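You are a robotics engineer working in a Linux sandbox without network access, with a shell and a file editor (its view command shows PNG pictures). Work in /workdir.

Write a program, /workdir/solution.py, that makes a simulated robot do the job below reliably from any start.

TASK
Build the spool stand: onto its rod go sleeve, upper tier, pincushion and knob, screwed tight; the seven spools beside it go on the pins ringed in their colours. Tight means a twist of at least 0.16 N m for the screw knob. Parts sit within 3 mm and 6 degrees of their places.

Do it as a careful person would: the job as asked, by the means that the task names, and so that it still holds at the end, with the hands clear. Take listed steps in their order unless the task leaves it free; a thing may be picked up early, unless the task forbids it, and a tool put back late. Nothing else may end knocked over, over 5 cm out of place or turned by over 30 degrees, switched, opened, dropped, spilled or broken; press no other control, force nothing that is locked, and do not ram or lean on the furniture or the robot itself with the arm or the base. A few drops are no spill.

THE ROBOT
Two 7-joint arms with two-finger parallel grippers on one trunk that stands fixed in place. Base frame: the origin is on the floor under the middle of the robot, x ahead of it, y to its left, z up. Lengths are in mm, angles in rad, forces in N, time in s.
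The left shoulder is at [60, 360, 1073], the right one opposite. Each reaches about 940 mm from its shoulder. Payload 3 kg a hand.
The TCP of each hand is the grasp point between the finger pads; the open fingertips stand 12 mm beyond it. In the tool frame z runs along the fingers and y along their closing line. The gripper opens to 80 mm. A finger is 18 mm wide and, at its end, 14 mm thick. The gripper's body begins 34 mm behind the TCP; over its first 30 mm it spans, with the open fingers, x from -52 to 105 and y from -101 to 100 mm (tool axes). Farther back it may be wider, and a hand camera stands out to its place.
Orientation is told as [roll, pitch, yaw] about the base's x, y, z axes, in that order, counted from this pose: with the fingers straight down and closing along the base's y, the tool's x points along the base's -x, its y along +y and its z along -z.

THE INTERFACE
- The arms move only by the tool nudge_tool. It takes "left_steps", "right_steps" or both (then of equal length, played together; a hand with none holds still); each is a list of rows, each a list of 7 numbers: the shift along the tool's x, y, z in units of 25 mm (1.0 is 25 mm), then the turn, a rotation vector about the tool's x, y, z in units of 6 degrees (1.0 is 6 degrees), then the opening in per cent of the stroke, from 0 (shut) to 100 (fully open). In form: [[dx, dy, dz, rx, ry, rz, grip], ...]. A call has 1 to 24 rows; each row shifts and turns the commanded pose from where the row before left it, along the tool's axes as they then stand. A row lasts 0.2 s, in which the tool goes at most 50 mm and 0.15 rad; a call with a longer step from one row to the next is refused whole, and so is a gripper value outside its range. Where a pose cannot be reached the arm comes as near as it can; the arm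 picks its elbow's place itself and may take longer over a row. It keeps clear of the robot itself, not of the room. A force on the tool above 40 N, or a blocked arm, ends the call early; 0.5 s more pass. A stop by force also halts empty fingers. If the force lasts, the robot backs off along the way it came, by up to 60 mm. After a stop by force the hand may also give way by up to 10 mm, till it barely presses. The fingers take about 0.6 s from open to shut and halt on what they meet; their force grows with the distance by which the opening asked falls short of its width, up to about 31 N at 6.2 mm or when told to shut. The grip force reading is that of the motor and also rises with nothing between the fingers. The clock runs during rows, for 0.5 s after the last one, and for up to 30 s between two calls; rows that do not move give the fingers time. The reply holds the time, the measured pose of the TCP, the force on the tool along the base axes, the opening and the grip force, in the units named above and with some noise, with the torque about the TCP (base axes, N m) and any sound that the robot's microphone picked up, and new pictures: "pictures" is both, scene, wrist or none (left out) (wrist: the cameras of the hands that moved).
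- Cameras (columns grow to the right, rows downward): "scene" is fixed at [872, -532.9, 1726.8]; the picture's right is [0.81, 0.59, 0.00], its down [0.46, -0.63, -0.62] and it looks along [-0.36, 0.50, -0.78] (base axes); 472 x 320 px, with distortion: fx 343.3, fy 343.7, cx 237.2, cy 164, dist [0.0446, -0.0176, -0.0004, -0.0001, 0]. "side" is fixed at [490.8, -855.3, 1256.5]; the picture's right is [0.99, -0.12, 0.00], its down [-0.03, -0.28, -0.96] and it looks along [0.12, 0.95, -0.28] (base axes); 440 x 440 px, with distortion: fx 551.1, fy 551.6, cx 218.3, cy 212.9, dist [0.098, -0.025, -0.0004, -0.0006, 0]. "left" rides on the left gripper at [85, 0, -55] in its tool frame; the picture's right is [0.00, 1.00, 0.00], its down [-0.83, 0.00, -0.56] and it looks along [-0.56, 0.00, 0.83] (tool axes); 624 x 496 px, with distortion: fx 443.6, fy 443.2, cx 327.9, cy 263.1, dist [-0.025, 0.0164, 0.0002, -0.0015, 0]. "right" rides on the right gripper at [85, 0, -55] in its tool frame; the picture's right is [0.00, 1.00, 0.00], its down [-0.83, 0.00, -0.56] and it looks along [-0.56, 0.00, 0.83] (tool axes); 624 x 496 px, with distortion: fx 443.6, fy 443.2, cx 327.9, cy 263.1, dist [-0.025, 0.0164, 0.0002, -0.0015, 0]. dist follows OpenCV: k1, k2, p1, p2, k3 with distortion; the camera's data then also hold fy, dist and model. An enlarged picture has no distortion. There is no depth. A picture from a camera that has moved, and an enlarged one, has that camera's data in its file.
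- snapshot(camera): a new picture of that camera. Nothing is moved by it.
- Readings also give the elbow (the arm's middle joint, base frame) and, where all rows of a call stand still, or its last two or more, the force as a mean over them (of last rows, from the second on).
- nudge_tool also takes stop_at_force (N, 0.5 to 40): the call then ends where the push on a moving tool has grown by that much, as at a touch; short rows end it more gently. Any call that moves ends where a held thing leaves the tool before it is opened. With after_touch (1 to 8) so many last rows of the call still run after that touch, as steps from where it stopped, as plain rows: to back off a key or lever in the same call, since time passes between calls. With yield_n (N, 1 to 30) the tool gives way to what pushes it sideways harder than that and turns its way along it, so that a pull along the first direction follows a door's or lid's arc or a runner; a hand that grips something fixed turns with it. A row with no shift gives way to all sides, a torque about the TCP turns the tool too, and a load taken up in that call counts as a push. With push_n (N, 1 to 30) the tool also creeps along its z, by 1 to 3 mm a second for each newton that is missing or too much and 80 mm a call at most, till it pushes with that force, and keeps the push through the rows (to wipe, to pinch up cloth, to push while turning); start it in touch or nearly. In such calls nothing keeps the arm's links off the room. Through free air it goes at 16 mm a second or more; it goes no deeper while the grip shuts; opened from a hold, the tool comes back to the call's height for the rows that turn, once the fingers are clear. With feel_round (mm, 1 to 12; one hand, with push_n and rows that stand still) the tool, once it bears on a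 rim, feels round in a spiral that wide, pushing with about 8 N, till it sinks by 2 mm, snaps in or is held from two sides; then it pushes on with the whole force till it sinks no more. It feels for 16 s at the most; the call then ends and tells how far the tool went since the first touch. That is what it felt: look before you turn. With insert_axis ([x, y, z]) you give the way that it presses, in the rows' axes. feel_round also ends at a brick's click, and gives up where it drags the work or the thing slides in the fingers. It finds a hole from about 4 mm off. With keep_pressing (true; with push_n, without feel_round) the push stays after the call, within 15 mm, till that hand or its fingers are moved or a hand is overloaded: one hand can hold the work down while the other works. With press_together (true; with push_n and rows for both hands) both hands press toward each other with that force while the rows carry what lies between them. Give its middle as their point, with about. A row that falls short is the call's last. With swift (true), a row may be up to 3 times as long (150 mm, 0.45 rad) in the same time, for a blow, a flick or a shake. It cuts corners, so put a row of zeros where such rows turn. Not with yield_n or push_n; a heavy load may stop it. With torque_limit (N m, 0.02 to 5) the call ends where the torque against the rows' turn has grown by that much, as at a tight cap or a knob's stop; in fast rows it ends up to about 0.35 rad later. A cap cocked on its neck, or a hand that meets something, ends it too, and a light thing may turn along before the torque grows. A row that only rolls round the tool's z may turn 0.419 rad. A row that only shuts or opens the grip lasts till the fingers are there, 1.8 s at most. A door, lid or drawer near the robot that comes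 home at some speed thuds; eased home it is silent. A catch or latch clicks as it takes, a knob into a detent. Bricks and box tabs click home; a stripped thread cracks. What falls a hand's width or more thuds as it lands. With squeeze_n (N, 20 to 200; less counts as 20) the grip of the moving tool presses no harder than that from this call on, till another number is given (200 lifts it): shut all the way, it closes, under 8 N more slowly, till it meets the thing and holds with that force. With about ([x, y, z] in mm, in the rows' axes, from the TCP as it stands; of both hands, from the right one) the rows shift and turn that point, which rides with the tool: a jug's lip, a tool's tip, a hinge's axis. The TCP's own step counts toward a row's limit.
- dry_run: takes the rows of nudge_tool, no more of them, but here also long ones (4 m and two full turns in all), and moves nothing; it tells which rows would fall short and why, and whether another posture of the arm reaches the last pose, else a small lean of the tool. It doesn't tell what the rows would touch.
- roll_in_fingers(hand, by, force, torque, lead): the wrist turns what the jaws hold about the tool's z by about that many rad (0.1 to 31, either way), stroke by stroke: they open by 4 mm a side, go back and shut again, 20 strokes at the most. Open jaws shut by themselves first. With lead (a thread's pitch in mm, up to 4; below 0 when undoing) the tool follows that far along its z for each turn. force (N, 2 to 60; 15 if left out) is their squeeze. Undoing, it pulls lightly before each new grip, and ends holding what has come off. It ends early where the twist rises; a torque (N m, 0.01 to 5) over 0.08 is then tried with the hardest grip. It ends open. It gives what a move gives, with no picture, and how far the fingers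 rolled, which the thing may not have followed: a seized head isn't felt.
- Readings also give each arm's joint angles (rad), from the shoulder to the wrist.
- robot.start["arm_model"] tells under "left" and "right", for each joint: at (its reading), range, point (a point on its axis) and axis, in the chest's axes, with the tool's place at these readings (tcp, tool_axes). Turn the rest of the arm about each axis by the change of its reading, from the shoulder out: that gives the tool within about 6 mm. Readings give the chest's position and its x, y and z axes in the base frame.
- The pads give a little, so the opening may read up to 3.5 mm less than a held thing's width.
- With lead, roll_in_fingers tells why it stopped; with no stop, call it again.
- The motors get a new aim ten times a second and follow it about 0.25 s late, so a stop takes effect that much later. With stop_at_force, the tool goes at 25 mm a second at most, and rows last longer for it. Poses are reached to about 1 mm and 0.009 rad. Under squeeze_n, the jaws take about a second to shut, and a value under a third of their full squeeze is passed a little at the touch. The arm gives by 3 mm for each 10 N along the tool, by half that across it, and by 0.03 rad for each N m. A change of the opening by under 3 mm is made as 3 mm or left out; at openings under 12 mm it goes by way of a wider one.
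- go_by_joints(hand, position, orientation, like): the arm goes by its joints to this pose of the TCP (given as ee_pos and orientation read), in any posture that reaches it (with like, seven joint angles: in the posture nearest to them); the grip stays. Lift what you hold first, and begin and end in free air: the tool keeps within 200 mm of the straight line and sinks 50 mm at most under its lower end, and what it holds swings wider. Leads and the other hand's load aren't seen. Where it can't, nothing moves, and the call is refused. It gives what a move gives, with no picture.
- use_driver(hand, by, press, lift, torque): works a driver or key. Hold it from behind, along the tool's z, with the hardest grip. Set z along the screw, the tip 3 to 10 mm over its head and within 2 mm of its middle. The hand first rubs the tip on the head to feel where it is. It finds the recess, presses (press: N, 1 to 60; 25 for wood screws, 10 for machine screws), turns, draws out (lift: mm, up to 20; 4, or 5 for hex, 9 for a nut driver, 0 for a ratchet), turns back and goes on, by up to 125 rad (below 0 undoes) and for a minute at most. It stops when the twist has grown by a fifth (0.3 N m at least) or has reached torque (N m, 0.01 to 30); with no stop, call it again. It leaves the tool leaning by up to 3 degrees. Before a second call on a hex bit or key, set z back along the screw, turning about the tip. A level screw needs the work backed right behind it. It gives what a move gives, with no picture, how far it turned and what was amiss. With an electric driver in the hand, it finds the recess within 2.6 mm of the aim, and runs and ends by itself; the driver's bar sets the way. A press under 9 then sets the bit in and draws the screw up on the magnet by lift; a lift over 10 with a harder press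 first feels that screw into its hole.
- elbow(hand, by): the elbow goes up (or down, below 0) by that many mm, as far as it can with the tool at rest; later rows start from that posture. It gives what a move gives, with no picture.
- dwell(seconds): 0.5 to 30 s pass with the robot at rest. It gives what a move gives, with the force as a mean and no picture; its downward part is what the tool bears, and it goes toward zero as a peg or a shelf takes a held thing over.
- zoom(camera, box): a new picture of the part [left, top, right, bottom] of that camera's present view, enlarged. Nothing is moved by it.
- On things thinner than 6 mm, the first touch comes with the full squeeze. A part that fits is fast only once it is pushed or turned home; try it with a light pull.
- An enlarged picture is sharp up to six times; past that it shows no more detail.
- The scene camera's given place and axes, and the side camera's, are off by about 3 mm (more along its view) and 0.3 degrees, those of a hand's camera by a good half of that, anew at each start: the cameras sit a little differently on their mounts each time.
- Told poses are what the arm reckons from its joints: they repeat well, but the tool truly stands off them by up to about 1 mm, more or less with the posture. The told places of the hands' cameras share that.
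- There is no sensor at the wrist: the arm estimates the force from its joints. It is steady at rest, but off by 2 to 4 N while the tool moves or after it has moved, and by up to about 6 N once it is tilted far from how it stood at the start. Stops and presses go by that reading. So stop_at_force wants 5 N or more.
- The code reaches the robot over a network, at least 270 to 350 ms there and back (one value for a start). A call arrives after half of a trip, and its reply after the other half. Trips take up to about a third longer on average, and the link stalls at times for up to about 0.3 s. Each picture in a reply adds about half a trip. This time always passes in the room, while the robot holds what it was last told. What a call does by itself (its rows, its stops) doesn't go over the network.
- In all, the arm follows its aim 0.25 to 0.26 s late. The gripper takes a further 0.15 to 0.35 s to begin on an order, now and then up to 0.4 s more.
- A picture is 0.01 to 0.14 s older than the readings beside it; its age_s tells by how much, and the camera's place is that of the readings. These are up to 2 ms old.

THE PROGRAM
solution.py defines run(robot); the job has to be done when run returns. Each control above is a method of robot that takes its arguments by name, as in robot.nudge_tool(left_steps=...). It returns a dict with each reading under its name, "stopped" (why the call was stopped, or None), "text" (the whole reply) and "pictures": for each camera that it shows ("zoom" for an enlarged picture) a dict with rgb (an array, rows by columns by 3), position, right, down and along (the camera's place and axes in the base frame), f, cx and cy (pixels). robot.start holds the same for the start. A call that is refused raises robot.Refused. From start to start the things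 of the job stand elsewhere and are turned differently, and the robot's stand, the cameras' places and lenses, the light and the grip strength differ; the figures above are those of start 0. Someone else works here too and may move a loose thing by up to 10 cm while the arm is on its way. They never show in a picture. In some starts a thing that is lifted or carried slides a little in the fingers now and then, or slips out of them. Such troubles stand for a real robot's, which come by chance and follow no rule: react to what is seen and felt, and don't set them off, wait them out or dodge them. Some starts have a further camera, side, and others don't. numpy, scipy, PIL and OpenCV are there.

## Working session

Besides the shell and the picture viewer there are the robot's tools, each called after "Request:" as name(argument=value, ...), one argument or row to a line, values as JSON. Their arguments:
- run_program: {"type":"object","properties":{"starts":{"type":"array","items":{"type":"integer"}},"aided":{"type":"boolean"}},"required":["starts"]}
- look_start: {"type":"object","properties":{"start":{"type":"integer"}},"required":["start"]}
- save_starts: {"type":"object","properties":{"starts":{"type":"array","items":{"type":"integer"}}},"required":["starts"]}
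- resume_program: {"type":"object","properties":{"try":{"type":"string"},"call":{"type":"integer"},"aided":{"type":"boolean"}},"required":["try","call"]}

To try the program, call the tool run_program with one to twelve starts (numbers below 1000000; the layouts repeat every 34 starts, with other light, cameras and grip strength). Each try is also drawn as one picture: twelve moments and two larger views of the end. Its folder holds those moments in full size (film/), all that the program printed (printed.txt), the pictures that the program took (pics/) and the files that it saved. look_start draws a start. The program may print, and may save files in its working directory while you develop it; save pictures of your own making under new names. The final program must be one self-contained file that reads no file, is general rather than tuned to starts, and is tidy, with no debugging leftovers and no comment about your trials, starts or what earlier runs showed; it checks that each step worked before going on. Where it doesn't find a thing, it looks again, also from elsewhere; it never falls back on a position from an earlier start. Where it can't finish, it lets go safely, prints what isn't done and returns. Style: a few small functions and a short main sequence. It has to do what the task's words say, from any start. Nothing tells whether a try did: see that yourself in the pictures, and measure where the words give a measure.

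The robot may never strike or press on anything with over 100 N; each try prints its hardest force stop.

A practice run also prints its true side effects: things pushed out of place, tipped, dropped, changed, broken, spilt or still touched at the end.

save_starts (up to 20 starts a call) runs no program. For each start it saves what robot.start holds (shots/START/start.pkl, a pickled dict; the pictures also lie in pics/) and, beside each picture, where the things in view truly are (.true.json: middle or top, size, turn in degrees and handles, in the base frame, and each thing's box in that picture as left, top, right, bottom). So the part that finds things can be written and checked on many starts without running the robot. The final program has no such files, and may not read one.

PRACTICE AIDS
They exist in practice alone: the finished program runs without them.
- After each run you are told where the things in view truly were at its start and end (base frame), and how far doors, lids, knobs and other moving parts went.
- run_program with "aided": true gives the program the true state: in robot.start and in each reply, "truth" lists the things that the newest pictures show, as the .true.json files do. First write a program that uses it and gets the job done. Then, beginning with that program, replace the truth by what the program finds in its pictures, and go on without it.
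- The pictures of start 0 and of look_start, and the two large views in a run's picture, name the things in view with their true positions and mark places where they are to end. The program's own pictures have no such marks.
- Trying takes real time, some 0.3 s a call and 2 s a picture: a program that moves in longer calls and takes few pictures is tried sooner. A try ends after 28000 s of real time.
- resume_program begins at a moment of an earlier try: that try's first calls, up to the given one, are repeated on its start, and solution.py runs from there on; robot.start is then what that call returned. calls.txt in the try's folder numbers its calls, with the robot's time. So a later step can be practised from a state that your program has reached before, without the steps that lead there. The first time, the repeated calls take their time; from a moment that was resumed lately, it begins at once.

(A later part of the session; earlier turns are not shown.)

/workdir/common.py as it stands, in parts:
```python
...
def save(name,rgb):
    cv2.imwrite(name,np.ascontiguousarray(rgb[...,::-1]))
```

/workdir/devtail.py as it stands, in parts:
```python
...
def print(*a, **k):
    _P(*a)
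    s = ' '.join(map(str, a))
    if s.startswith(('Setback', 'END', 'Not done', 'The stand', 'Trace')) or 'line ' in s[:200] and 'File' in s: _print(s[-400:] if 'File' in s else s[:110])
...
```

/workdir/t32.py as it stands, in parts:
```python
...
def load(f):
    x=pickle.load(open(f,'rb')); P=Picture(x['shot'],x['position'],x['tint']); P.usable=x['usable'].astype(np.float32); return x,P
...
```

View /workdir/runs/027_start236/film.png

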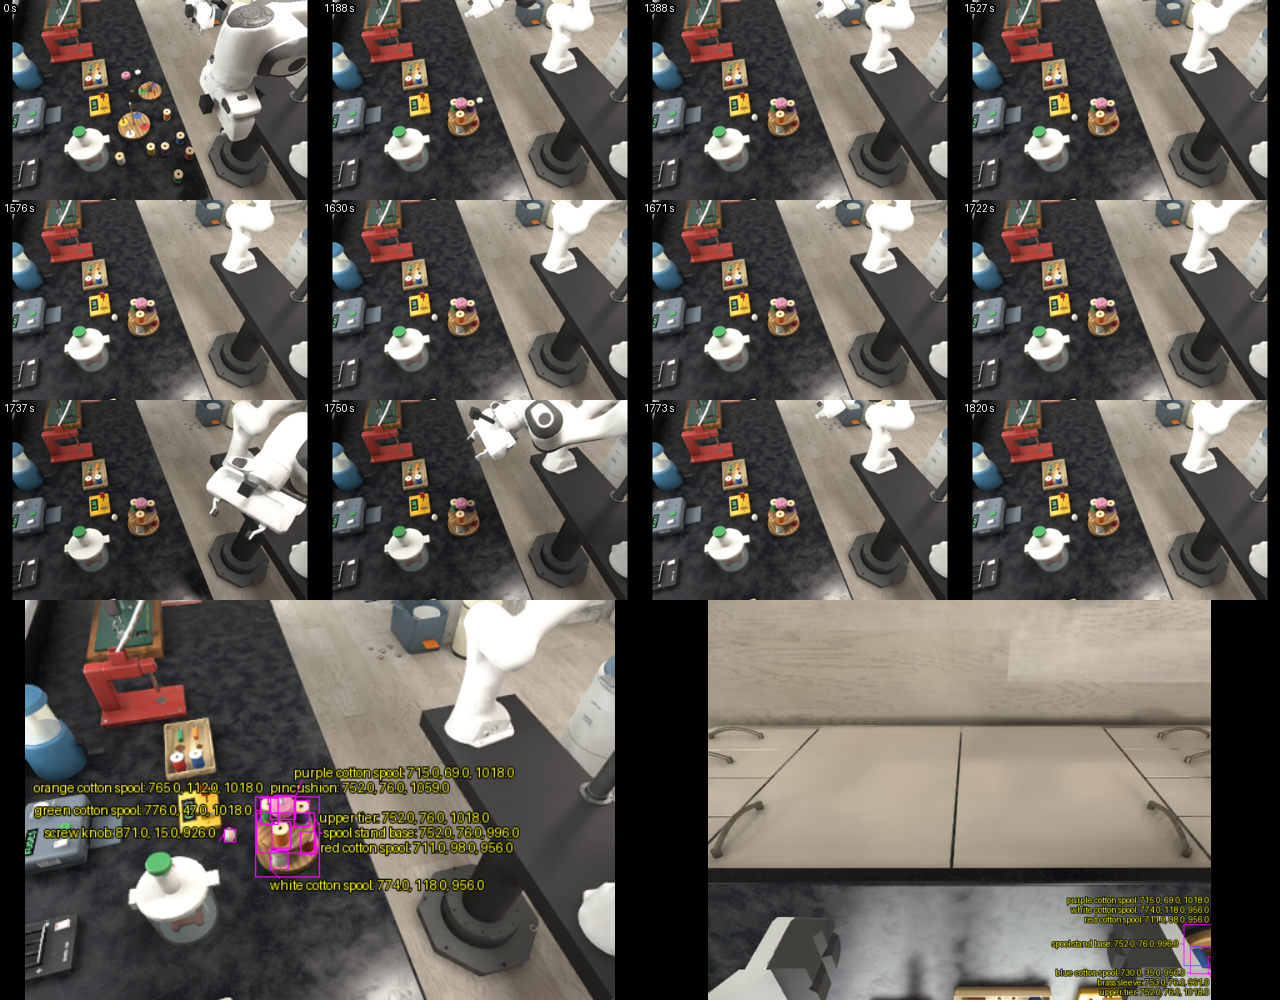

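```bash
cd /workdir; ls runs/027_start236; cat runs/027_start236/printed.txt; sed -n 420,560p runs/027_start236/calls.txt | cut -c1-220
```

```text
calls.txt
film
film.png
pics
printed.txt
solution.py
Setback: the fingers missed the orange spool
Setback: the knob sits askew in the fingers
Setback: the knob does not run down its thread
Setback: there is no way to mount the knob
Setback: there is no way to mount the knob
Setback: there is no way to mount the knob
Setback: there is no way to mount the knob
Setback: there is no way to mount the knob
Not done: the knob is not mounted; the knob is not known to be tight
420 1002.9 s nudge_tool
421 1013.1 s nudge_tool
422 1014.4 s nudge_tool
423 1016.1 s nudge_tool
424 1017.6 s nudge_tool
425 1018.7 s nudge_tool
426 1024.6 s nudge_tool
427 1026.3 s go_by_joints
428 1026.6 s snapshot
429 1031.3 s nudge_tool
430 1034.0 s nudge_tool
431 1034.3 s snapshot
432 1041.7 s nudge_tool
433 1042.8 s nudge_tool
434 1044.5 s nudge_tool
435 1049.0 s nudge_tool
436 1050.7 s nudge_tool
437 1053.0 s nudge_tool
438 1055.1 s nudge_tool
439 1058.3 s nudge_tool
440 1058.7 s snapshot
441 1064.3 s nudge_tool
442 1065.4 s nudge_tool
443 1066.8 s nudge_tool
444 1071.1 s nudge_tool
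445 1072.6 s nudge_tool
446 1074.1 s nudge_tool
447 1075.2 s nudge_tool
448 1080.8 s nudge_tool
449 1082.2 s go_by_joints
450 1082.7 s snapshot
451 1086.6 s nudge_tool
452 1088.4 s nudge_tool
453 1088.9 s snapshot
454 1096.2 s nudge_tool
455 1097.3 s nudge_tool
456 1098.8 s nudge_tool
457 1102.5 s nudge_tool
458 1104.0 s nudge_tool
459 1106.3 s nudge_tool
460 1107.5 s nudge_tool
461 1110.5 s nudge_tool
462 1112.7 s nudge_tool
463 1113.8 s nudge_tool
464 1115.6 s nudge_tool
465 1116.7 s nudge_tool
466 1119.0 s nudge_tool
467 1119.5 s snapshot
468 1125.2 s nudge_tool
469 1126.3 s nudge_tool
470 1130.5 s nudge_tool
471 1131.8 s nudge_tool
472 1133.3 s nudge_tool
473 1139.0 s nudge_tool
474 1140.0 s go_by_joints
475 1140.5 s snapshot
476 1145.9 s nudge_tool
477 1147.0 s nudge_tool
478 1149.3 s nudge_tool
479 1150.5 s nudge_tool
480 1153.3 s nudge_tool
481 1155.2 s nudge_tool
482 1157.3 s nudge_tool
483 1158.4 s nudge_tool
484 1160.5 s nudge_tool
485 1161.6 s nudge_tool
486 1163.8 s nudge_tool
487 1164.9 s nudge_tool
488 1166.9 s nudge_tool
489 1168.0 s nudge_tool
490 1174.1 s nudge_tool
491 1175.6 s nudge_tool
492 1177.6 s go_by_joints
493 1183.3 s nudge_tool
494 1184.4 s nudge_tool
495 1186.5 s nudge_tool
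496 1187.7 s nudge_tool
497 1189.9 s nudge_tool
498 1191.0 s nudge_tool
499 1193.2 s nudge_tool
500 1194.5 s nudge_tool
501 1200.7 s nudge_tool
502 1202.1 s nudge_tool
503 1203.7 s go_by_joints
504 1234.1 s snapshot
505 1238.0 s nudge_tool
506 1239.9 s nudge_tool
507 1240.3 s snapshot
508 1247.6 s nudge_tool
509 1248.7 s nudge_tool
510 1250.2 s nudge_tool
511 1253.8 s nudge_tool
512 1255.4 s nudge_tool
513 1257.7 s nudge_tool
514 1258.9 s nudge_tool
515 1261.8 s nudge_tool
516 1264.1 s nudge_tool
517 1265.3 s nudge_tool
518 1266.9 s nudge_tool
519 1268.0 s nudge_tool
520 1269.1 s nudge_tool
521 1270.2 s nudge_tool
522 1272.2 s nudge_tool
523 1273.8 s nudge_tool
524 1284.3 s nudge_tool
525 1285.7 s nudge_tool
526 1309.7 s roll_in_fingers
527 1312.1 s roll_in_fingers
528 1314.5 s roll_in_fingers
529 1316.9 s roll_in_fingers
530 1319.3 s roll_in_fingers
531 1321.7 s roll_in_fingers
532 1324.0 s roll_in_fingers
533 1326.5 s roll_in_fingers
534 1327.8 s nudge_tool
535 1329.5 s nudge_tool
536 1334.5 s nudge_tool
537 1335.8 s go_by_joints
538 1336.3 s snapshot
539 1341.4 s nudge_tool
540 1342.5 s nudge_tool
541 1344.5 s nudge_tool
542 1345.6 s nudge_tool
543 1347.7 s nudge_tool
544 1348.8 s nudge_tool
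545 1350.9 s nudge_tool
546 1352.0 s nudge_tool
547 1354.0 s nudge_tool
548 1355.1 s nudge_tool
549 1357.2 s nudge_tool
550 1358.3 s nudge_tool
551 1360.4 s nudge_tool
552 1361.5 s nudge_tool
553 1363.6 s nudge_tool
554 1364.8 s nudge_tool
555 1370.9 s nudge_tool
556 1372.5 s nudge_tool
557 1374.9 s go_by_joints
558 1380.3 s nudge_tool
559 1381.4 s nudge_tool
560 1383.4 s nudge_tool
```

```bash
cd /workdir; cat src/i_work.py
```

```text
# ---------------------------------------------------------------- handling a part

TIGHT = 0.16     # N m
THREAD = 37.0    # rad from where the knob starts on its thread to its seat
FAIR_FIT = 0.28  # share of a part's edges that a picture has to show


def has_hold_of(arm, kind):
    return abs(arm.read("opening") - kind.width) < 3


def let_go(arm, kind):
    arm.load = None
    arm.set_opening(kind.width + PLAY)


def pose_for(arm, foot):
    """The pose, near the present one, at which the held part stands upright with its foot there."""
    offset, axes = arm.load_pose
    pose = arm.aim.copy()
    pose[4] += np.degrees(np.arcsin(tool_axes(pose) @ axes[:, 2] @ heading(pose[3])))
    pose[:3] = foot - tool_axes(pose) @ offset
    return pose


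def line_up(arm, point):
    """Brings the held part's foot down to this point, making up for the lag of the joints."""
    arm.move(pose_for(arm, point + 6 * UP))
    for height in (3, 1, 0):
        arm.shift((point + height * UP - arm.load.place) * [0.7, 0.7, 1])


def lower_load(arm, level, marks=()):
    """Lowers the held part to a level, gently about each mark above; returns how high it stays."""
    drops = [level + mark + step - arm.load.place[2] for mark in (*marks, 0) for step in (3, 1, -1, -3)]
    arm.lower(*(moved(arm.aim, drop) for drop in drops if drop < 0 or drop == drops[-1]))
    return arm.load.place[2] - level


def set_down(arm, foot):
    arm.move(pose_for(arm, np.array([*foot[:2], arm.load.place[2]])))
    if lower_load(arm, foot[2]) > (8 if arm.load.kind is BASE else 4):
        raise Setback(f"something is under the {arm.load.name}")
    arm.load.stand_at(np.array([*arm.load.place[:2], foot[2]]))


def vantage(arm, picture, move, planner):
    """The pose near the seat from which the camera, past the held part, best tells where that is."""
    part, host, over = move.part, move.target.host, move.target.over(move.leave)
    ways = np.array(list(product((0, -50, 50, -100, 100), (0, -70, 70), (0, 25, -40)))) @ upright(over[3]).T
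    poses = over + ways @ np.eye(3, 5)
    poses = poses[hand_room(poses, part.kind, planner.posts(part), True) > MARGIN]
    if len(poses):
        *_, (_, _, ease) = arm.kin.follow(np.tile(arm.rest_posture, (len(poses), 1)), arm.rest, poses, 90, 22)
        poses = poses[ease > 0.15]
    mount = arm.axes().T @ (picture.position - arm.read("ee_pos"))
    camera, turn, (offset, axes) = copy(picture), tool_axes(over), arm.load_pose
    camera.axes = picture.axes @ arm.axes() @ turn.T
    others = [other for other in planner.parts.values() if other is not part]
    freedoms = np.array(shifts(np.eye(3)[:2]) + turns([UP]))

    def doubt(pose):
        camera.position = pose[:3] + turn @ mount
        held = replace(part, place=pose[:3] + turn @ offset, axes=turn @ axes)
        edges = edges_among(host, [held, *others])(camera, host.place, host.axes)
        _, normals, flow = edge_samples(camera, *edges, move.target.foot, freedoms)
        slopes = np.einsum("nkd,nd->nk", flow, normals)
        spread = np.sqrt(np.trace(np.linalg.inv(slopes.T @ slopes + np.eye(3))[:2, :2]))
        return 30 * spread + np.linalg.norm(pose - over) / 100
    return min([over, *poses], key=doubt)


def cut_at(poses, level):
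    """A falling line of poses in two: down to this level, and on from there."""
    heights = poses[:, 2]
    crossing = [np.interp(-level, -heights, column) for column in poses.T]
    return [*poses[heights > level], crossing], poses[heights < level]


def run_down(arm, thread):
    """Turns the knob until it bears; True if that takes about the length of thread that is left."""
    total = 0.0
    for _ in range(7):
        rolled, stopped = arm.roll(20)
        total += rolled
        if stopped and total >= (0.96 if rolled > 0.3 else 0.7) * thread or total > 1.4 * THREAD:
            return stopped
    return False


def unscrew(arm, knob):
    """Turns the knob off its thread, to end with it in the fingers."""
    for _ in range(5):
        if arm.roll(-20)[1]:
            break
    if has_hold_of(arm, KNOB):
        knob.place, arm.opening = arm.aim[:3] - KNOB.hold * UP, 0.0
        arm.hold(knob)


def tighten(arm):
    """Twists the knob till it keeps resisting with double the twist asked; the push steadies the stand."""
    idle, resisted = max(arm.read("ft_torque")[2], 0.0), []
    arm.set_opening(0.0)
    arm.nudge([np.zeros(6)] * 6, push_n=9, keep_pressing=True)
    while len(resisted) < 7 or len(resisted) < 12 and not all(resisted[-2:]):
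        stopped = arm.nudge([[0, 0, 0, 0, 0, 0.3]] * 2, push_n=9, keep_pressing=True, torque_limit=2 * TIGHT)
        resisted.append(bool(stopped) or arm.read("ft_torque")[2] - idle > 2 * TIGHT)
    let_go(arm, KNOB)
    arm.adopt_pose()
    return sum(resisted) >= 2


class Errand:
    """Carries out one move and checks each step of it."""

    def __init__(self, move, planner, watch):
        self.move, self.planner, self.watch = move, planner, watch
        self.arm, self.part, self.kind, self.as_gripped = move.arm, move.part, move.kind, None

    def way_to(self, goal):
        arm = self.arm
        posts = self.planner.posts(self.part) if arm.load else self.planner.posts()
        return route(arm, arm.read("joint angles"), arm.aim, goal, self.kind, posts, bool(arm.load))

    def travel(self, goal):
        """Goes up and across, sees that nothing has moved, and feels its way down."""
        arm, way = self.arm, self.way_to(goal)
        if not way:
            raise Setback(f"there is no clear way for the {arm.hand} arm")
        high, low = cut_at(way[0][2:], ROD_TOP + 50)
        for leg in (way[0][:1], way[0][1:3], high):
            if not np.allclose(leg[-1], arm.aim):
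                arm.move(*leg, stride=22.0 if arm.load else 35.0)
                arm.trail += list(leg)
        if not np.allclose(goal, arm.aim):
            self.watch.check(self.watch.snapshot(), self.part)
        for pose in low:
            if not np.allclose(pose, arm.aim) and not arm.lower(pose, force=TOUCH + 2):
                raise Setback(f"something is in the way of the {arm.hand} arm")
            arm.trail.append(pose)

    def look(self):
        picture = self.arm.picture()
        self.watch.check(self.arm.reply["pictures"]["scene"], self.part)
        return picture

    def sight(self, picture, part, reach):
        """Corrects a part's place by this picture, if it is in view; it has to be near where it was."""
        parts = self.planner.parts.values()
        if in_view([picture], part, parts):
            place, axes, share = locate([picture], part, parts, reach)
            if share < FAIR_FIT or np.linalg.norm(place - part.place) > reach + 2:
                raise Setback(f"the {part.name} is not where it was")
            part.put(place, axes)

    def check_load(self):
        """Takes a picture and learns from it whether the part has slid in the fingers."""
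        arm, part = self.arm, self.part
        arm.load_pose = self.as_gripped
        picture = self.look()
        if not has_hold_of(arm, self.kind):
            raise Setback(f"the {part.name} is not in the fingers")
        side = arm.axes()[:, 1]
        swing = [[*np.cross(np.radians(side), part.place - arm.read("ee_pos")), *side]]
        freedoms = shifts([np.cross(side, UP), UP]) + swing + shifts([side]) + turns([UP] * bool(part.kind.pins))
        near, far = (align([picture], edges_of(part.kind.shape, []), part.place, part.axes, freedoms, reach)
                     for reach in ([0.1], [6, 8, 10]))
        place, axes, share = far if far[2] > near[2] + 0.1 else near
        if share < FAIR_FIT:
            raise Setback(f"the {part.name} has shifted in the fingers")
        if np.linalg.norm(place - part.place) > 1.6:
            part.put(place, axes)
            arm.hold(part)
        return picture

    def grip(self, pose):
        """Shuts the fingers, which draws the part in between them."""
        arm, part = self.arm, self.part
        arm.set_opening(0.0)
        if not has_hold_of(arm, self.kind):
            raise Setback(f"the fingers missed the {part.name}")
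        side, axes = arm.axes()[:, 1], part.axes
        if part.lying and not self.kind.endwise:
            axes = upright(pose[3] + 180 * (pose[4] > 0)) @ ON_ITS_SIDE
        middle = part.middle + side * (side @ (arm.read("ee_pos") - part.middle))
        part.put(middle - axes[:, 2] * part.kind.height / 2, axes)
        arm.hold(part)
        self.as_gripped = arm.load_pose

    def take(self):
        """Looks at the part from just above, grips it and lifts it."""
        arm, part, source, planned = self.arm, self.part, self.move.source, self.part.middle
        arm.opening = self.kind.width + PLAY
        self.travel(source.over(self.move.take))
        self.sight(self.look(), part, 7.0)
        pose = self.move.take + (part.middle - planned) @ np.eye(3, 5)
        aside = moved(pose, source.rise / 3, source.back)
        arm.move(source.over(pose))
        if source.back and not arm.lower(aside) or not arm.lower(pose):
            raise Setback(f"something is in the way of the {part.name}")
        self.grip(pose)
        lift = [self.move.target.over(pose)] if part.kind is BASE else [moved(pose, 4), aside, source.over(pose)]
        arm.move(*lift, stride=15.0)

    def aim_at_seat(self):
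        """Brings the part over its seat by way of a good look at both."""
        over = self.move.target.over(self.move.leave)
        lookout = vantage(self.arm, self.check_load(), self.move, self.planner)
        self.travel(lookout)
        self.sight(self.check_load(), self.part.host, 7.0)
        if np.linalg.norm(lookout - over) > 1:
            self.travel(over)
            self.check_load()

    def thread_on(self):
        """Lowers the part onto its pin or the rod, feeling for the bore if it catches."""
        arm, part, foot = self.arm, self.part, seat_of(self.part).foot
        length, allowed = self.move.target.rise - MARGIN - 2, 9.5 if part.kind is KNOB else 2.5
        if part.kind is KNOB and np.linalg.norm((pose_for(arm, foot) - [*foot, 0, 0])[[0, 1, 4]]) > 2.5:
            raise Setback("the knob sits askew in the fingers")
        line_up(arm, foot + (length + 4) * UP)
        height = lower_load(arm, foot[2], [length])
        if height > allowed and has_hold_of(arm, self.kind):
            arm.nudge([np.zeros(6)] * 2, push_n=8, feel_round=4, insert_axis=(-arm.axes()[2]).tolist())
            arm.adopt_pose()
            height = lower_load(arm, foot[2])
        if height > allowed + 1:
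            raise Setback(f"the {part.name} does not go onto its seat")

    def screw_tight(self, thread=THREAD):
        arm, knob, pose = self.arm, self.part, self.move.leave
        arm.load = None
        if not run_down(arm, thread):
            unscrew(arm, knob)
            raise Setback("the knob does not run down its thread")
        for _ in range(3):
            arm.move([*arm.aim[:2], pose[2], pose[3] + 20, 0])
            if tighten(arm) or arm.roll(6)[0] < 0.3:    # far past its first touch, it gives no more
                self.planner.knob_tight = True
                return
        raise Setback("the knob does not get tight")

    def rescrew(self):
        """Screws down a knob that has been left on the rod, from the height at which it is seen."""
        arm, knob, site = self.arm, self.part, self.move.target
        arm.opening = KNOB.width + PLAY
        self.travel(site.over(self.move.leave))
        picture = self.look()
        self.sight(picture, knob.host, 7.0)
        foot, edges = seat_of(knob).foot, edges_among(knob, self.planner.parts.values())
        place, _, share = align([picture], edges, foot + 4 * UP, knob.axes, shifts([UP]), [6])
        pose = self.move.leave + (place - site.foot) @ np.eye(3, 5)
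        if share < FAIR_FIT or not arm.lower(moved(pose, 25), pose):
            raise Setback("the knob is not upright on the rod")
        self.screw_tight(2 * np.pi * max(place[2] - foot[2] - 2, 0) / PITCH)

    def mount(self):
        self.aim_at_seat()
        self.thread_on()
        if self.kind is KNOB:
            self.screw_tight()
        self.part.mount()

    def put_down(self, site, pose):
        if site.along is None:
            set_down(self.arm, site.foot)
        else:
            self.arm.lower(pose)

    def park(self):
        self.travel(self.move.target.over(self.move.leave))
        if self.kind is not BASE:
            self.check_load()
        self.put_down(self.move.target, self.move.leave)

    def leave(self):
        """Lets go, rises and sees that the part has stayed where it was put."""
        arm, part, pose = self.arm, self.part, self.move.leave
        let_go(arm, self.kind)
        arm.move([*arm.aim[:2], pose[2] + np.clip(self.move.target.rise, 35, 55), arm.aim[3], pose[4]], stride=20.0)
        picture = self.look()
        if part.mounted:
            self.sight(picture, part.host, 4.0)
        self.sight(picture, part, 4.0 if part.mounted else 10.0)

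    def go_home(self):
        """Takes the empty hand to rest: by a new way, or else, unless in free air, by the way that it came."""
        arm, posts = self.arm, self.planner.posts()
        if self.way_to(arm.rest):
            self.travel(arm.rest)
        elif arm.aim[2] < COUNTER + 120 or room_among(arm.aim[None], posts[posts[:, 3] > arm.aim[2] - 120])[0] < 250:
            arm.move(*arm.trail[::-1], arm.rest)
        arm.take_rest_posture()

    def carry_out(self):
        if self.part.mounted:
            self.rescrew()
        elif self.move.target.host:
            self.take()
            self.mount()
        else:
            self.take()
            self.park()
        self.leave()
        self.go_home()

    def is_at_target(self):
        return np.linalg.norm((self.arm.aim - self.move.leave)[:2]) < 15

    def put_back(self):
        arm, move = self.arm, self.move
        if self.is_at_target():
            arm.move([*arm.aim[:2], max(arm.aim[2], move.leave[2] + move.target.rise), *arm.aim[3:]], stride=15.0)
        self.travel(move.source.over(move.take))
        if move.source.back:
            arm.lower(moved(move.take, move.source.rise / 3, move.source.back))
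            arm.lower(moved(move.take, 6))
        self.put_down(move.source, move.take)

    def back_off(self):
        """After a setback: sets down what the hand holds and takes the arm out of the way."""
        arm, part = self.arm, self.part
        self.watch.forget()
        arm.nudge([np.zeros(6)] * 2)
        if arm.load and has_hold_of(arm, self.kind):
            try:
                self.put_back()
            except Setback:
                with suppress(Setback):
                    lower_load(arm, COUNTER)
        elif self.move.target.host and self.is_at_target() and not part.mounted:
            part.mount()    # it may have dropped onto its seat; the next survey tells
        elif arm.load:
            part.stand_at(np.array([*part.place[:2], COUNTER]))
        let_go(arm, self.kind)
        self.go_home()
```

```bash
cd /workdir; ls runs/027_start236/pics | awk -F_ '$1>=425 && $1<=545' | grep png | tr '\n' ' '; echo; ls runs/027_start236/film; cmp solution.py final_027.py && echo same
```

```text
427_right.png 427_scene.png 438_right.png 438_scene.png 441_scene.png 444_scene.png 446_right.png 446_scene.png 453_scene.png 455_right.png 455_scene.png 460_right.png 460_scene.png 463_scene.png 466_scene.png 468_left.png 468_scene.png 473_left.png 473_scene.png 476_left.png 476_scene.png 480_scene.png 488_scene.png 490_left.png 490_scene.png 492_left.png 492_scene.png 494_left.png 494_scene.png 496_left.png 496_scene.png 498_left.png 498_scene.png 500_left.png 500_scene.png 502_left.png 502_scene.png 507_right.png 507_scene.png 509_right.png 509_scene.png 511_right.png 511_scene.png 513_right.png 513_scene.png 517_scene.png 520_scene.png 522_left.png 522_scene.png 527_left.png 527_scene.png 530_left.png 530_scene.png 
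00_0s.png
01_1188s.png
02_1388s.png
03_1527s.png
04_1576s.png
05_1630s.png
06_1671s.png
07_1722s.png
08_1737s.png
09_1750s.png
10_1773s.png
11_1820s.png
same
```

```bash
cd /workdir; cat src/j_main.py; cat src/c_arm.py
```

```text
# ---------------------------------------------------------------- the job

def survey(arms, middle, stagger):
    """Pictures of the counter from a zigzag of stations, each hand on its own side."""
    pictures, last = [], 5 + stagger
    for arm, side in zip(arms, (1, -1)):
        arm.opening = 80.0
        for k in range(last, -last - 1, -1):
            direction = middle + 7.5 * k * side
            radius, tilt = (560, -50) if (k + stagger) % 2 else (680, -56)
            station = [*radius * heading(direction)[:2], 1270, direction - 180 * side, tilt]
            if (direction > 0) == (side > 0) and arm.can_reach(station):
                arm.move(station, stride=45.0)
                pictures.append(arm.picture())
        arm.move(arm.rest, stride=45.0)
        arm.take_rest_posture()
    return pictures


def look_around(planner, middle, attempt):
    """Finds the parts and maps the counter; where a part is missed, more stations are added."""
    pictures = []
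    for stagger in (attempt % 2, 1 - attempt % 2):
        pictures += survey(planner.arms, middle, stagger)
        planner.parts = find_parts(pictures, planner.parts.get("base"))
        if len(planner.parts) == len(WANTED):
            assign_seats(pictures, planner.parts)
            planner.clutter, planner.spots = map_counter(pictures, list(planner.parts.values()))
            planner.trim_clutter()
            return
    raise Setback("not found: " + ", ".join(name for name in WANTED if name not in planner.parts))


def run_errand(move, planner, watch):
    """Carries out a move; after a setback the hand lets go safely and withdraws."""
    errand = Errand(move, planner, watch)
    watch.expect_to_move(move.part)
    try:
        errand.carry_out()
    except Setback:
        planner.note_failed(move)
        for _ in range(3):
            with suppress(Setback):
                errand.back_off()
                break
        raise
    planner.note_done(move)
    watch.alarms = 0


def build(planner, watch):
    """Makes move after move until the stand is complete."""
    watch.renew()
    for _ in range(25):
        if not (part := planner.unfinished()):
            return
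        if not (move := planner.next_move()):
            raise Setback(f"there is no way to mount the {part.name}")
        run_errand(move, planner, watch)
        watch.renew(move.part)
    raise Setback("the moves lead nowhere")


def report(planner):
    undone = [f"the {name} is not mounted" for name in WANTED
              if name != "base" and not (name in planner.parts and planner.parts[name].mounted)]
    undone += ["the knob is not known to be tight"] * (not planner.knob_tight)
    print("Not done: " + "; ".join(undone) if undone else "The stand is built and its knob is tight.")


def get_ready(arm):
    """Takes a first picture, from which the hand's camera learns its place, and goes to rest."""
    with suppress(Setback):
        arm.move([*arm.aim[:2], max(arm.aim[2], 1230), 0, 0])
        arm.picture()
        arm.move(arm.rest)
        arm.take_rest_posture()


def run(robot):
    """Looks and builds; after each setback it looks again and goes on from what it finds."""
    arms = [Arm(robot, hand) for hand in HANDS]
    middle, planner = bearing(sum(arm.aim[:3] for arm in arms)), Planner(arms)
    watch, setbacks = Watch(robot, planner), []
    for arm in arms:
        get_ready(arm)
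    for attempt in range(20):
        try:
            watch.forget()
            watch.renew()
            look_around(planner, middle, attempt)
            build(planner, watch)
            break
        except Setback as why:
            print(f"Setback: {why}")
            setbacks.append(str(why))
            if any(arm.trail for arm in arms) or setbacks[-5:] == [str(why)] * 5:
                break
    report(planner)

# ---------------------------------------------------------------- driving the arms

TOUCH = 6.0    # N
PITCH = 1.25


class Setback(Exception):
    """A step did not work; the scene has to be looked at again."""


class Arm:
    """Moves one arm and keeps track of the pose that it has been told to hold."""

    def __init__(self, robot, hand):
        self.robot, self.hand, self.reply = robot, hand, robot.start
        self.kin = Kinematics(robot.start["arm_model"][hand], np.array(robot.start["chest position"]))
        self.rest_posture = np.array([0.0, -1.1, 0.0, 2.4, 0.0, 1.842, 0.0])
        self.rest = np.array([*self.kin.forward(self.rest_posture[None])[0][0], 0.0, 0.0])
        self.opening, self.camera = 80.0, HandCamera()
        self.load, self.load_pose = None, None
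        self.aim, self.trail = np.zeros(5), []
        self.adopt_pose()

    def read(self, name):
        return np.array(self.reply[f"{self.hand}_{name}"], float)

    def axes(self):
        return Rotation.from_euler("xyz", self.read("orientation")).as_matrix() @ POINTING_DOWN

    def adopt_pose(self):
        """Takes the measured pose as the one told, after the arm has moved by itself."""
        self.aim_axes = axes = self.axes()
        yaw = self.aim[3] + wrap(bearing(axes[:, 1]) - 90 - self.aim[3])
        tilt = np.degrees(np.arctan2(axes[:, 2] @ heading(yaw), -axes[2, 2]))
        self.aim = np.array([*self.read("ee_pos"), yaw, tilt])

    def call(self, control, **arguments):
        try:
            self.reply = control(**arguments)
        except self.robot.Refused as why:
            raise Setback(f"the {self.hand} arm refused: {why}") from why

    def nudge(self, rows, **options):
        grip = float(np.clip(self.opening / 0.8, 0, 100))
        steps = [[*map(float, row), grip] for row in rows]
        self.call(self.robot.nudge_tool, **{f"{self.hand}_steps": steps}, **options)
        if self.load:
            place, axes = self.load_pose
            self.load.put(self.read("ee_pos") + self.axes() @ place, self.axes() @ axes)
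        return self.reply["stopped"]

    def hold(self, part):
        """From now on the part follows the tool in the model."""
        self.load = part
        self.load_pose = self.axes().T @ (part.place - self.read("ee_pos")), self.axes().T @ part.axes

    def cylinders(self):
        """Upright cylinders that cover the arm and its hand."""
        q = self.read("joint angles")[None]
        (centres,), radii = self.kin.spheres(q)
        hand = self.read("ee_pos") + HAND_BALLS[:, :3] @ self.axes().T
        centres = np.vstack([centres, hand, np.linspace(self.kin.shoulder, self.read("elbow"), 4)])
        radii = np.concatenate([radii, HAND_BALLS[:, 3], np.full(4, 75)])
        return np.column_stack([centres[:, :2], radii, centres[:, 2] - radii, centres[:, 2] + radii])

    def picture(self):
        self.nudge([np.zeros(6)], pictures="both")
        return self.camera.picture(self.reply["pictures"][self.hand], self.read("ee_pos"), self.axes(),
                                   self.read("opening"))

    def can_reach(self, pose):
        way = self.kin.follow(self.read("joint angles")[None], self.aim, np.array([pose]), 45, 10)
        return all(ease > 0.05 for _, _, ease in way)

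    def rows_to(self, poses):
        rows, place, axes = [], self.aim[:3], self.aim_axes
        for pose, next_axes in zip(poses, tool_axes(poses)):
            turn = Rotation.from_matrix(axes.T @ next_axes).as_rotvec(degrees=True)
            rows.append([*(axes.T @ (pose[:3] - place) / 25), *(turn / 6)])
            place, axes = pose[:3], next_axes
        return rows

    def straighten(self):
        """Takes out a sideways lean that a stop has left."""
        lean = Rotation.from_matrix(self.aim_axes.T @ tool_axes(self.aim)).as_rotvec(degrees=True)
        if np.linalg.norm(lean) > 1.4:
            count = int(np.linalg.norm(lean) / 7) + 1
            self.nudge([[0, 0, 0, *(lean / count / 6)]] * count)
            self.aim_axes = tool_axes(self.aim)

    def move(self, *waypoints, stride=35.0, **options):
        """Goes straight from waypoint to waypoint; returns why it was stopped, or None."""
        self.straighten()
        poses, last = [], self.aim
        for point in np.array(waypoints, float):
            if not np.allclose(point, last) or len(waypoints) == 1:
                poses += list(np.linspace(last, point, steps_between(last, point, stride, 7.0) + 1)[1:])
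            last = point
        for first in range(0, len(poses), 24):
            leg, start = np.array(poses[first:first + 24]), self.aim
            stopped = self.nudge(self.rows_to(leg), **options)
            self.aim, self.aim_axes = leg[-1], tool_axes(leg[-1])
            if stopped and "row's line" in stopped:
                way = leg[-1] - start
                self.aim = start + way * ((self.read("ee_pos") - start[:3]) @ way[:3]) / (way[:3] @ way[:3])
            elif stopped or np.linalg.norm(self.read("ee_pos") - self.aim[:3]) > 10:
                self.aim = min(leg, key=lambda pose: np.linalg.norm(pose[:3] - self.read("ee_pos")))
                self.adopt_pose()
                raise Setback(stopped or f"the {self.hand} arm was held up on its way")
            if stopped:
                return stopped
        return None

    def shift(self, by, **options):
        return self.move(self.aim + [*by, 0, 0], **options)

    def set_opening(self, opening):
        self.opening = opening
        self.nudge([np.zeros(6)])

    def lower(self, *waypoints, force=TOUCH):
        """Goes down until something pushes back, passing over a touch that is gone at once; True if it got there."""
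        waypoints = list(waypoints)
        for _ in range(4):
            start = self.aim
            if not self.move(*waypoints, stop_at_force=force) or np.linalg.norm(self.aim - start) < 1.5:
                break
            waypoints = [point for point in waypoints[:-1] if point[2] < self.aim[2]] + waypoints[-1:]
        return np.linalg.norm(self.aim - waypoints[-1]) < 2

    def roll(self, by):
        """Turns a screw part by so many radians at the most; returns how far, and whether something ended it."""
        q = self.read("joint angles")
        self.call(self.robot.roll_in_fingers, hand=self.hand, by=by, force=20, torque=0.08 if by > 0 else 0.6,
                  lead=PITCH * np.sign(by))
        turn = (self.read("joint angles") - q) @ self.kin.forward(q[None])[3][0] @ UP
        self.aim, self.opening = self.aim + [0, 0, 0, np.degrees(turn), 0], float(self.read("opening"))
        self.adopt_pose()
        return self.reply["fingers rolled"], bool(self.reply["stopped"])

    def take_rest_posture(self):
        self.call(self.robot.go_by_joints, hand=self.hand, position=self.rest[:3].tolist(),
                  orientation=[0.0, 0.0, 0.0], like=self.rest_posture.tolist())
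        self.aim, self.aim_axes, self.trail = self.rest.copy(), tool_axes(self.rest), []
```

```bash
cd /workdir; python - <<'E'
import json,glob,os
from PIL import Image, ImageDraw
d='runs/027_start236/pics/'
fs=sorted(f for f in os.listdir(d) if f.endswith('.png') and 400<=int(f.split('_')[0])<=535 and 'scene' not in f)
print(fs)
j=json.load(open(d+fs[0].replace('.png','.json'))); print(j)
E
grep -n "" runs/027_start236/calls.txt | head -3
```

```text
['402_left.png', '411_left.png', '419_right.png', '424_right.png', '427_right.png', '438_right.png', '446_right.png', '455_right.png', '460_right.png', '468_left.png', '473_left.png', '476_left.png', '490_left.png', '492_left.png', '494_left.png', '496_left.png', '498_left.png', '500_left.png', '502_left.png', '507_right.png', '509_right.png', '511_right.png', '513_right.png', '522_left.png', '527_left.png', '530_left.png']
{'position': [613.9, 70.1, 1079.6], 'right': [-0.0018, 1.0, -0.0011], 'down': [0.4347, 0.0018, 0.9006], 'along': [0.9006, 0.0011, -0.4347], 'f': 443.6, 'cx': 327.9, 'cy': 263.1, 'fy': 443.2, 'dist': [-0.025, 0.0164, 0.0002, -0.0015, 0], 'model': 'radial', 'age_s': 0.093}
1:1 1.0 s nudge_tool
2:2 2.1 s nudge_tool
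3:3 5.5 s nudge_tool
```

```bash
cd /workdir; python - <<'E'
import json,glob,os
from PIL import Image, ImageDraw
d='runs/027_start236/pics/'
allf=sorted((f for f in os.listdir(d) if f.endswith('.png') and 'scene' not in f and 'side' not in f), key=lambda f:int(f.split('_')[0]))
print(len(allf), allf[-1])
for f in allf:
    n=int(f.split('_')[0])
    if 380<=n<=600:
        j=json.load(open(d+f.replace('.png','.json'))); print(f, j['position'], j['along'])
E
```

```text
160 709_right.png
384_left.png [721.9, 39.1, 1131.1] [0.2826, 0.4858, -0.8271]
392_left.png [596.9, 236.6, 1021.3] [0.8926, -0.1201, -0.4346]
397_left.png [595.7, 236.5, 1021.0] [0.8925, -0.1204, -0.4346]
402_left.png [613.9, 70.1, 1079.6] [0.9006, 0.0011, -0.4347]
411_left.png [614.1, 70.4, 1080.0] [0.9002, 0.0001, -0.4355]
419_right.png [681.1, -243.2, 1006.4] [0.9026, 0.0048, -0.4304]
424_right.png [681.6, -243.4, 1006.0] [0.9025, 0.0047, -0.4307]
427_right.png [652.5, 74.2, 1119.5] [0.9025, 0.0046, -0.4307]
438_right.png [652.2, 76.1, 1118.5] [0.9015, 0.0046, -0.4327]
446_right.png [630.5, -254.3, 1052.7] [0.5648, -0.0015, -0.8253]
455_right.png [563.9, -32.4, 1052.4] [0.5646, -0.0016, -0.8254]
460_right.png [563.4, -32.3, 1037.4] [0.5651, -0.0006, -0.825]
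468_left.png [567.8, -33.0, 1050.7] [0.5653, 0.006, -0.8248]
473_left.png [568.0, -32.5, 1050.9] [0.5651, 0.0061, -0.825]
476_left.png [675.7, 72.4, 1165.6] [0.5648, 0.0063, -0.8252]
490_left.png [388.1, 422.4, 1369.7] [0.1813, 0.2, -0.9629]
492_left.png [524.3, 438.5, 1370.6] [0.2839, 0.236, -0.9293]
494_left.png [483.9, 307.8, 1369.5] [0.2286, 0.1455, -0.9626]
496_left.png [619.4, 287.9, 1370.2] [0.3365, 0.1593, -0.9281]
498_left.png [546.7, 172.4, 1369.6] [0.264, 0.0838, -0.9609]
500_left.png [672.9, 118.1, 1370.1] [0.3651, 0.0669, -0.9285]
502_left.png [573.0, 25.2, 1369.3] [0.2724, 0.0092, -0.9622]
507_right.png [506.6, -263.6, 1370.7] [0.2459, -0.1254, -0.9612]
509_right.png [640.1, -232.6, 1371.5] [0.3502, -0.1306, -0.9275]
511_right.png [558.3, -124.1, 1370.4] [0.2665, -0.0561, -0.9622]
513_right.png [678.5, -58.9, 1371.2] [0.3721, -0.0334, -0.9276]
522_left.png [570.2, -44.6, 1051.3] [0.5583, 0.0721, -0.8265]
527_left.png [568.9, -43.8, 1051.3] [0.5582, 0.0719, -0.8266]
530_left.png [672.9, 72.3, 1165.1] [0.562, 0.0019, -0.8271]
554_left.png [330.2, 468.8, 1369.8] [0.1571, 0.2254, -0.9616]
556_left.png [462.3, 503.4, 1370.0] [0.2509, 0.2762, -0.9278]
558_left.png [439.9, 367.9, 1369.7] [0.2089, 0.1761, -0.962]
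560_left.png [576.8, 365.9, 1370.3] [0.3112, 0.204, -0.9282]
562_left.png [519.9, 241.9, 1369.1] [0.2505, 0.1166, -0.9611]
564_left.png [651.8, 204.7, 1370.1] [0.3574, 0.1154, -0.9268]
566_left.png [565.0, 99.8, 1369.6] [0.2704, 0.0496, -0.9615]
568_left.png [683.0, 29.7, 1369.8] [0.3721, 0.018, -0.928]
573_right.png [468.5, -326.7, 1369.8] [0.2235, -0.1609, -0.9613]
575_right.png [604.6, -314.3, 1370.6] [0.3311, -0.1724, -0.9278]
577_right.png [537.7, -194.4, 1369.6] [0.255, -0.0951, -0.9622]
579_right.png [665.6, -145.7, 1369.4] [0.3604, -0.0871, -0.9288]
581_right.png [570.0, -48.3, 1368.7] [0.2688, -0.0288, -0.9628]
588_left.png [388.2, 422.1, 1369.3] [0.1874, 0.1971, -0.9623]
590_left.png [523.9, 438.3, 1369.7] [0.284, 0.2423, -0.9277]
592_left.png [483.8, 307.8, 1369.6] [0.2299, 0.1472, -0.962]
594_left.png [619.5, 288.4, 1370.5] [0.3371, 0.1592, -0.9279]
596_left.png [547.2, 172.0, 1369.1] [0.2589, 0.086, -0.9621]
598_left.png [673.0, 118.6, 1370.0] [0.3654, 0.0638, -0.9287]
600_left.png [573.5, 24.7, 1369.5] [0.2729, 0.0129, -0.9619]
```

```bash
cd /workdir; python - <<'E'
from PIL import Image, ImageDraw
d='runs/027_start236/pics/'
fs=['446_right','455_right','460_right','468_left','473_left','476_left','522_left','527_left','530_left']
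W,H=520,413
im=Image.new('RGB',(W*3,H*3))
for i,f in enumerate(fs):
    p=Image.open(d+f+'.png').convert('RGB').resize((W,H))
    ImageDraw.Draw(p).text((5,5),f,fill=(255,255,0))
    im.paste(p,((i%3)*W,(i//3)*H))
im.save('k236.png')
E
```

```text
(no output)
```

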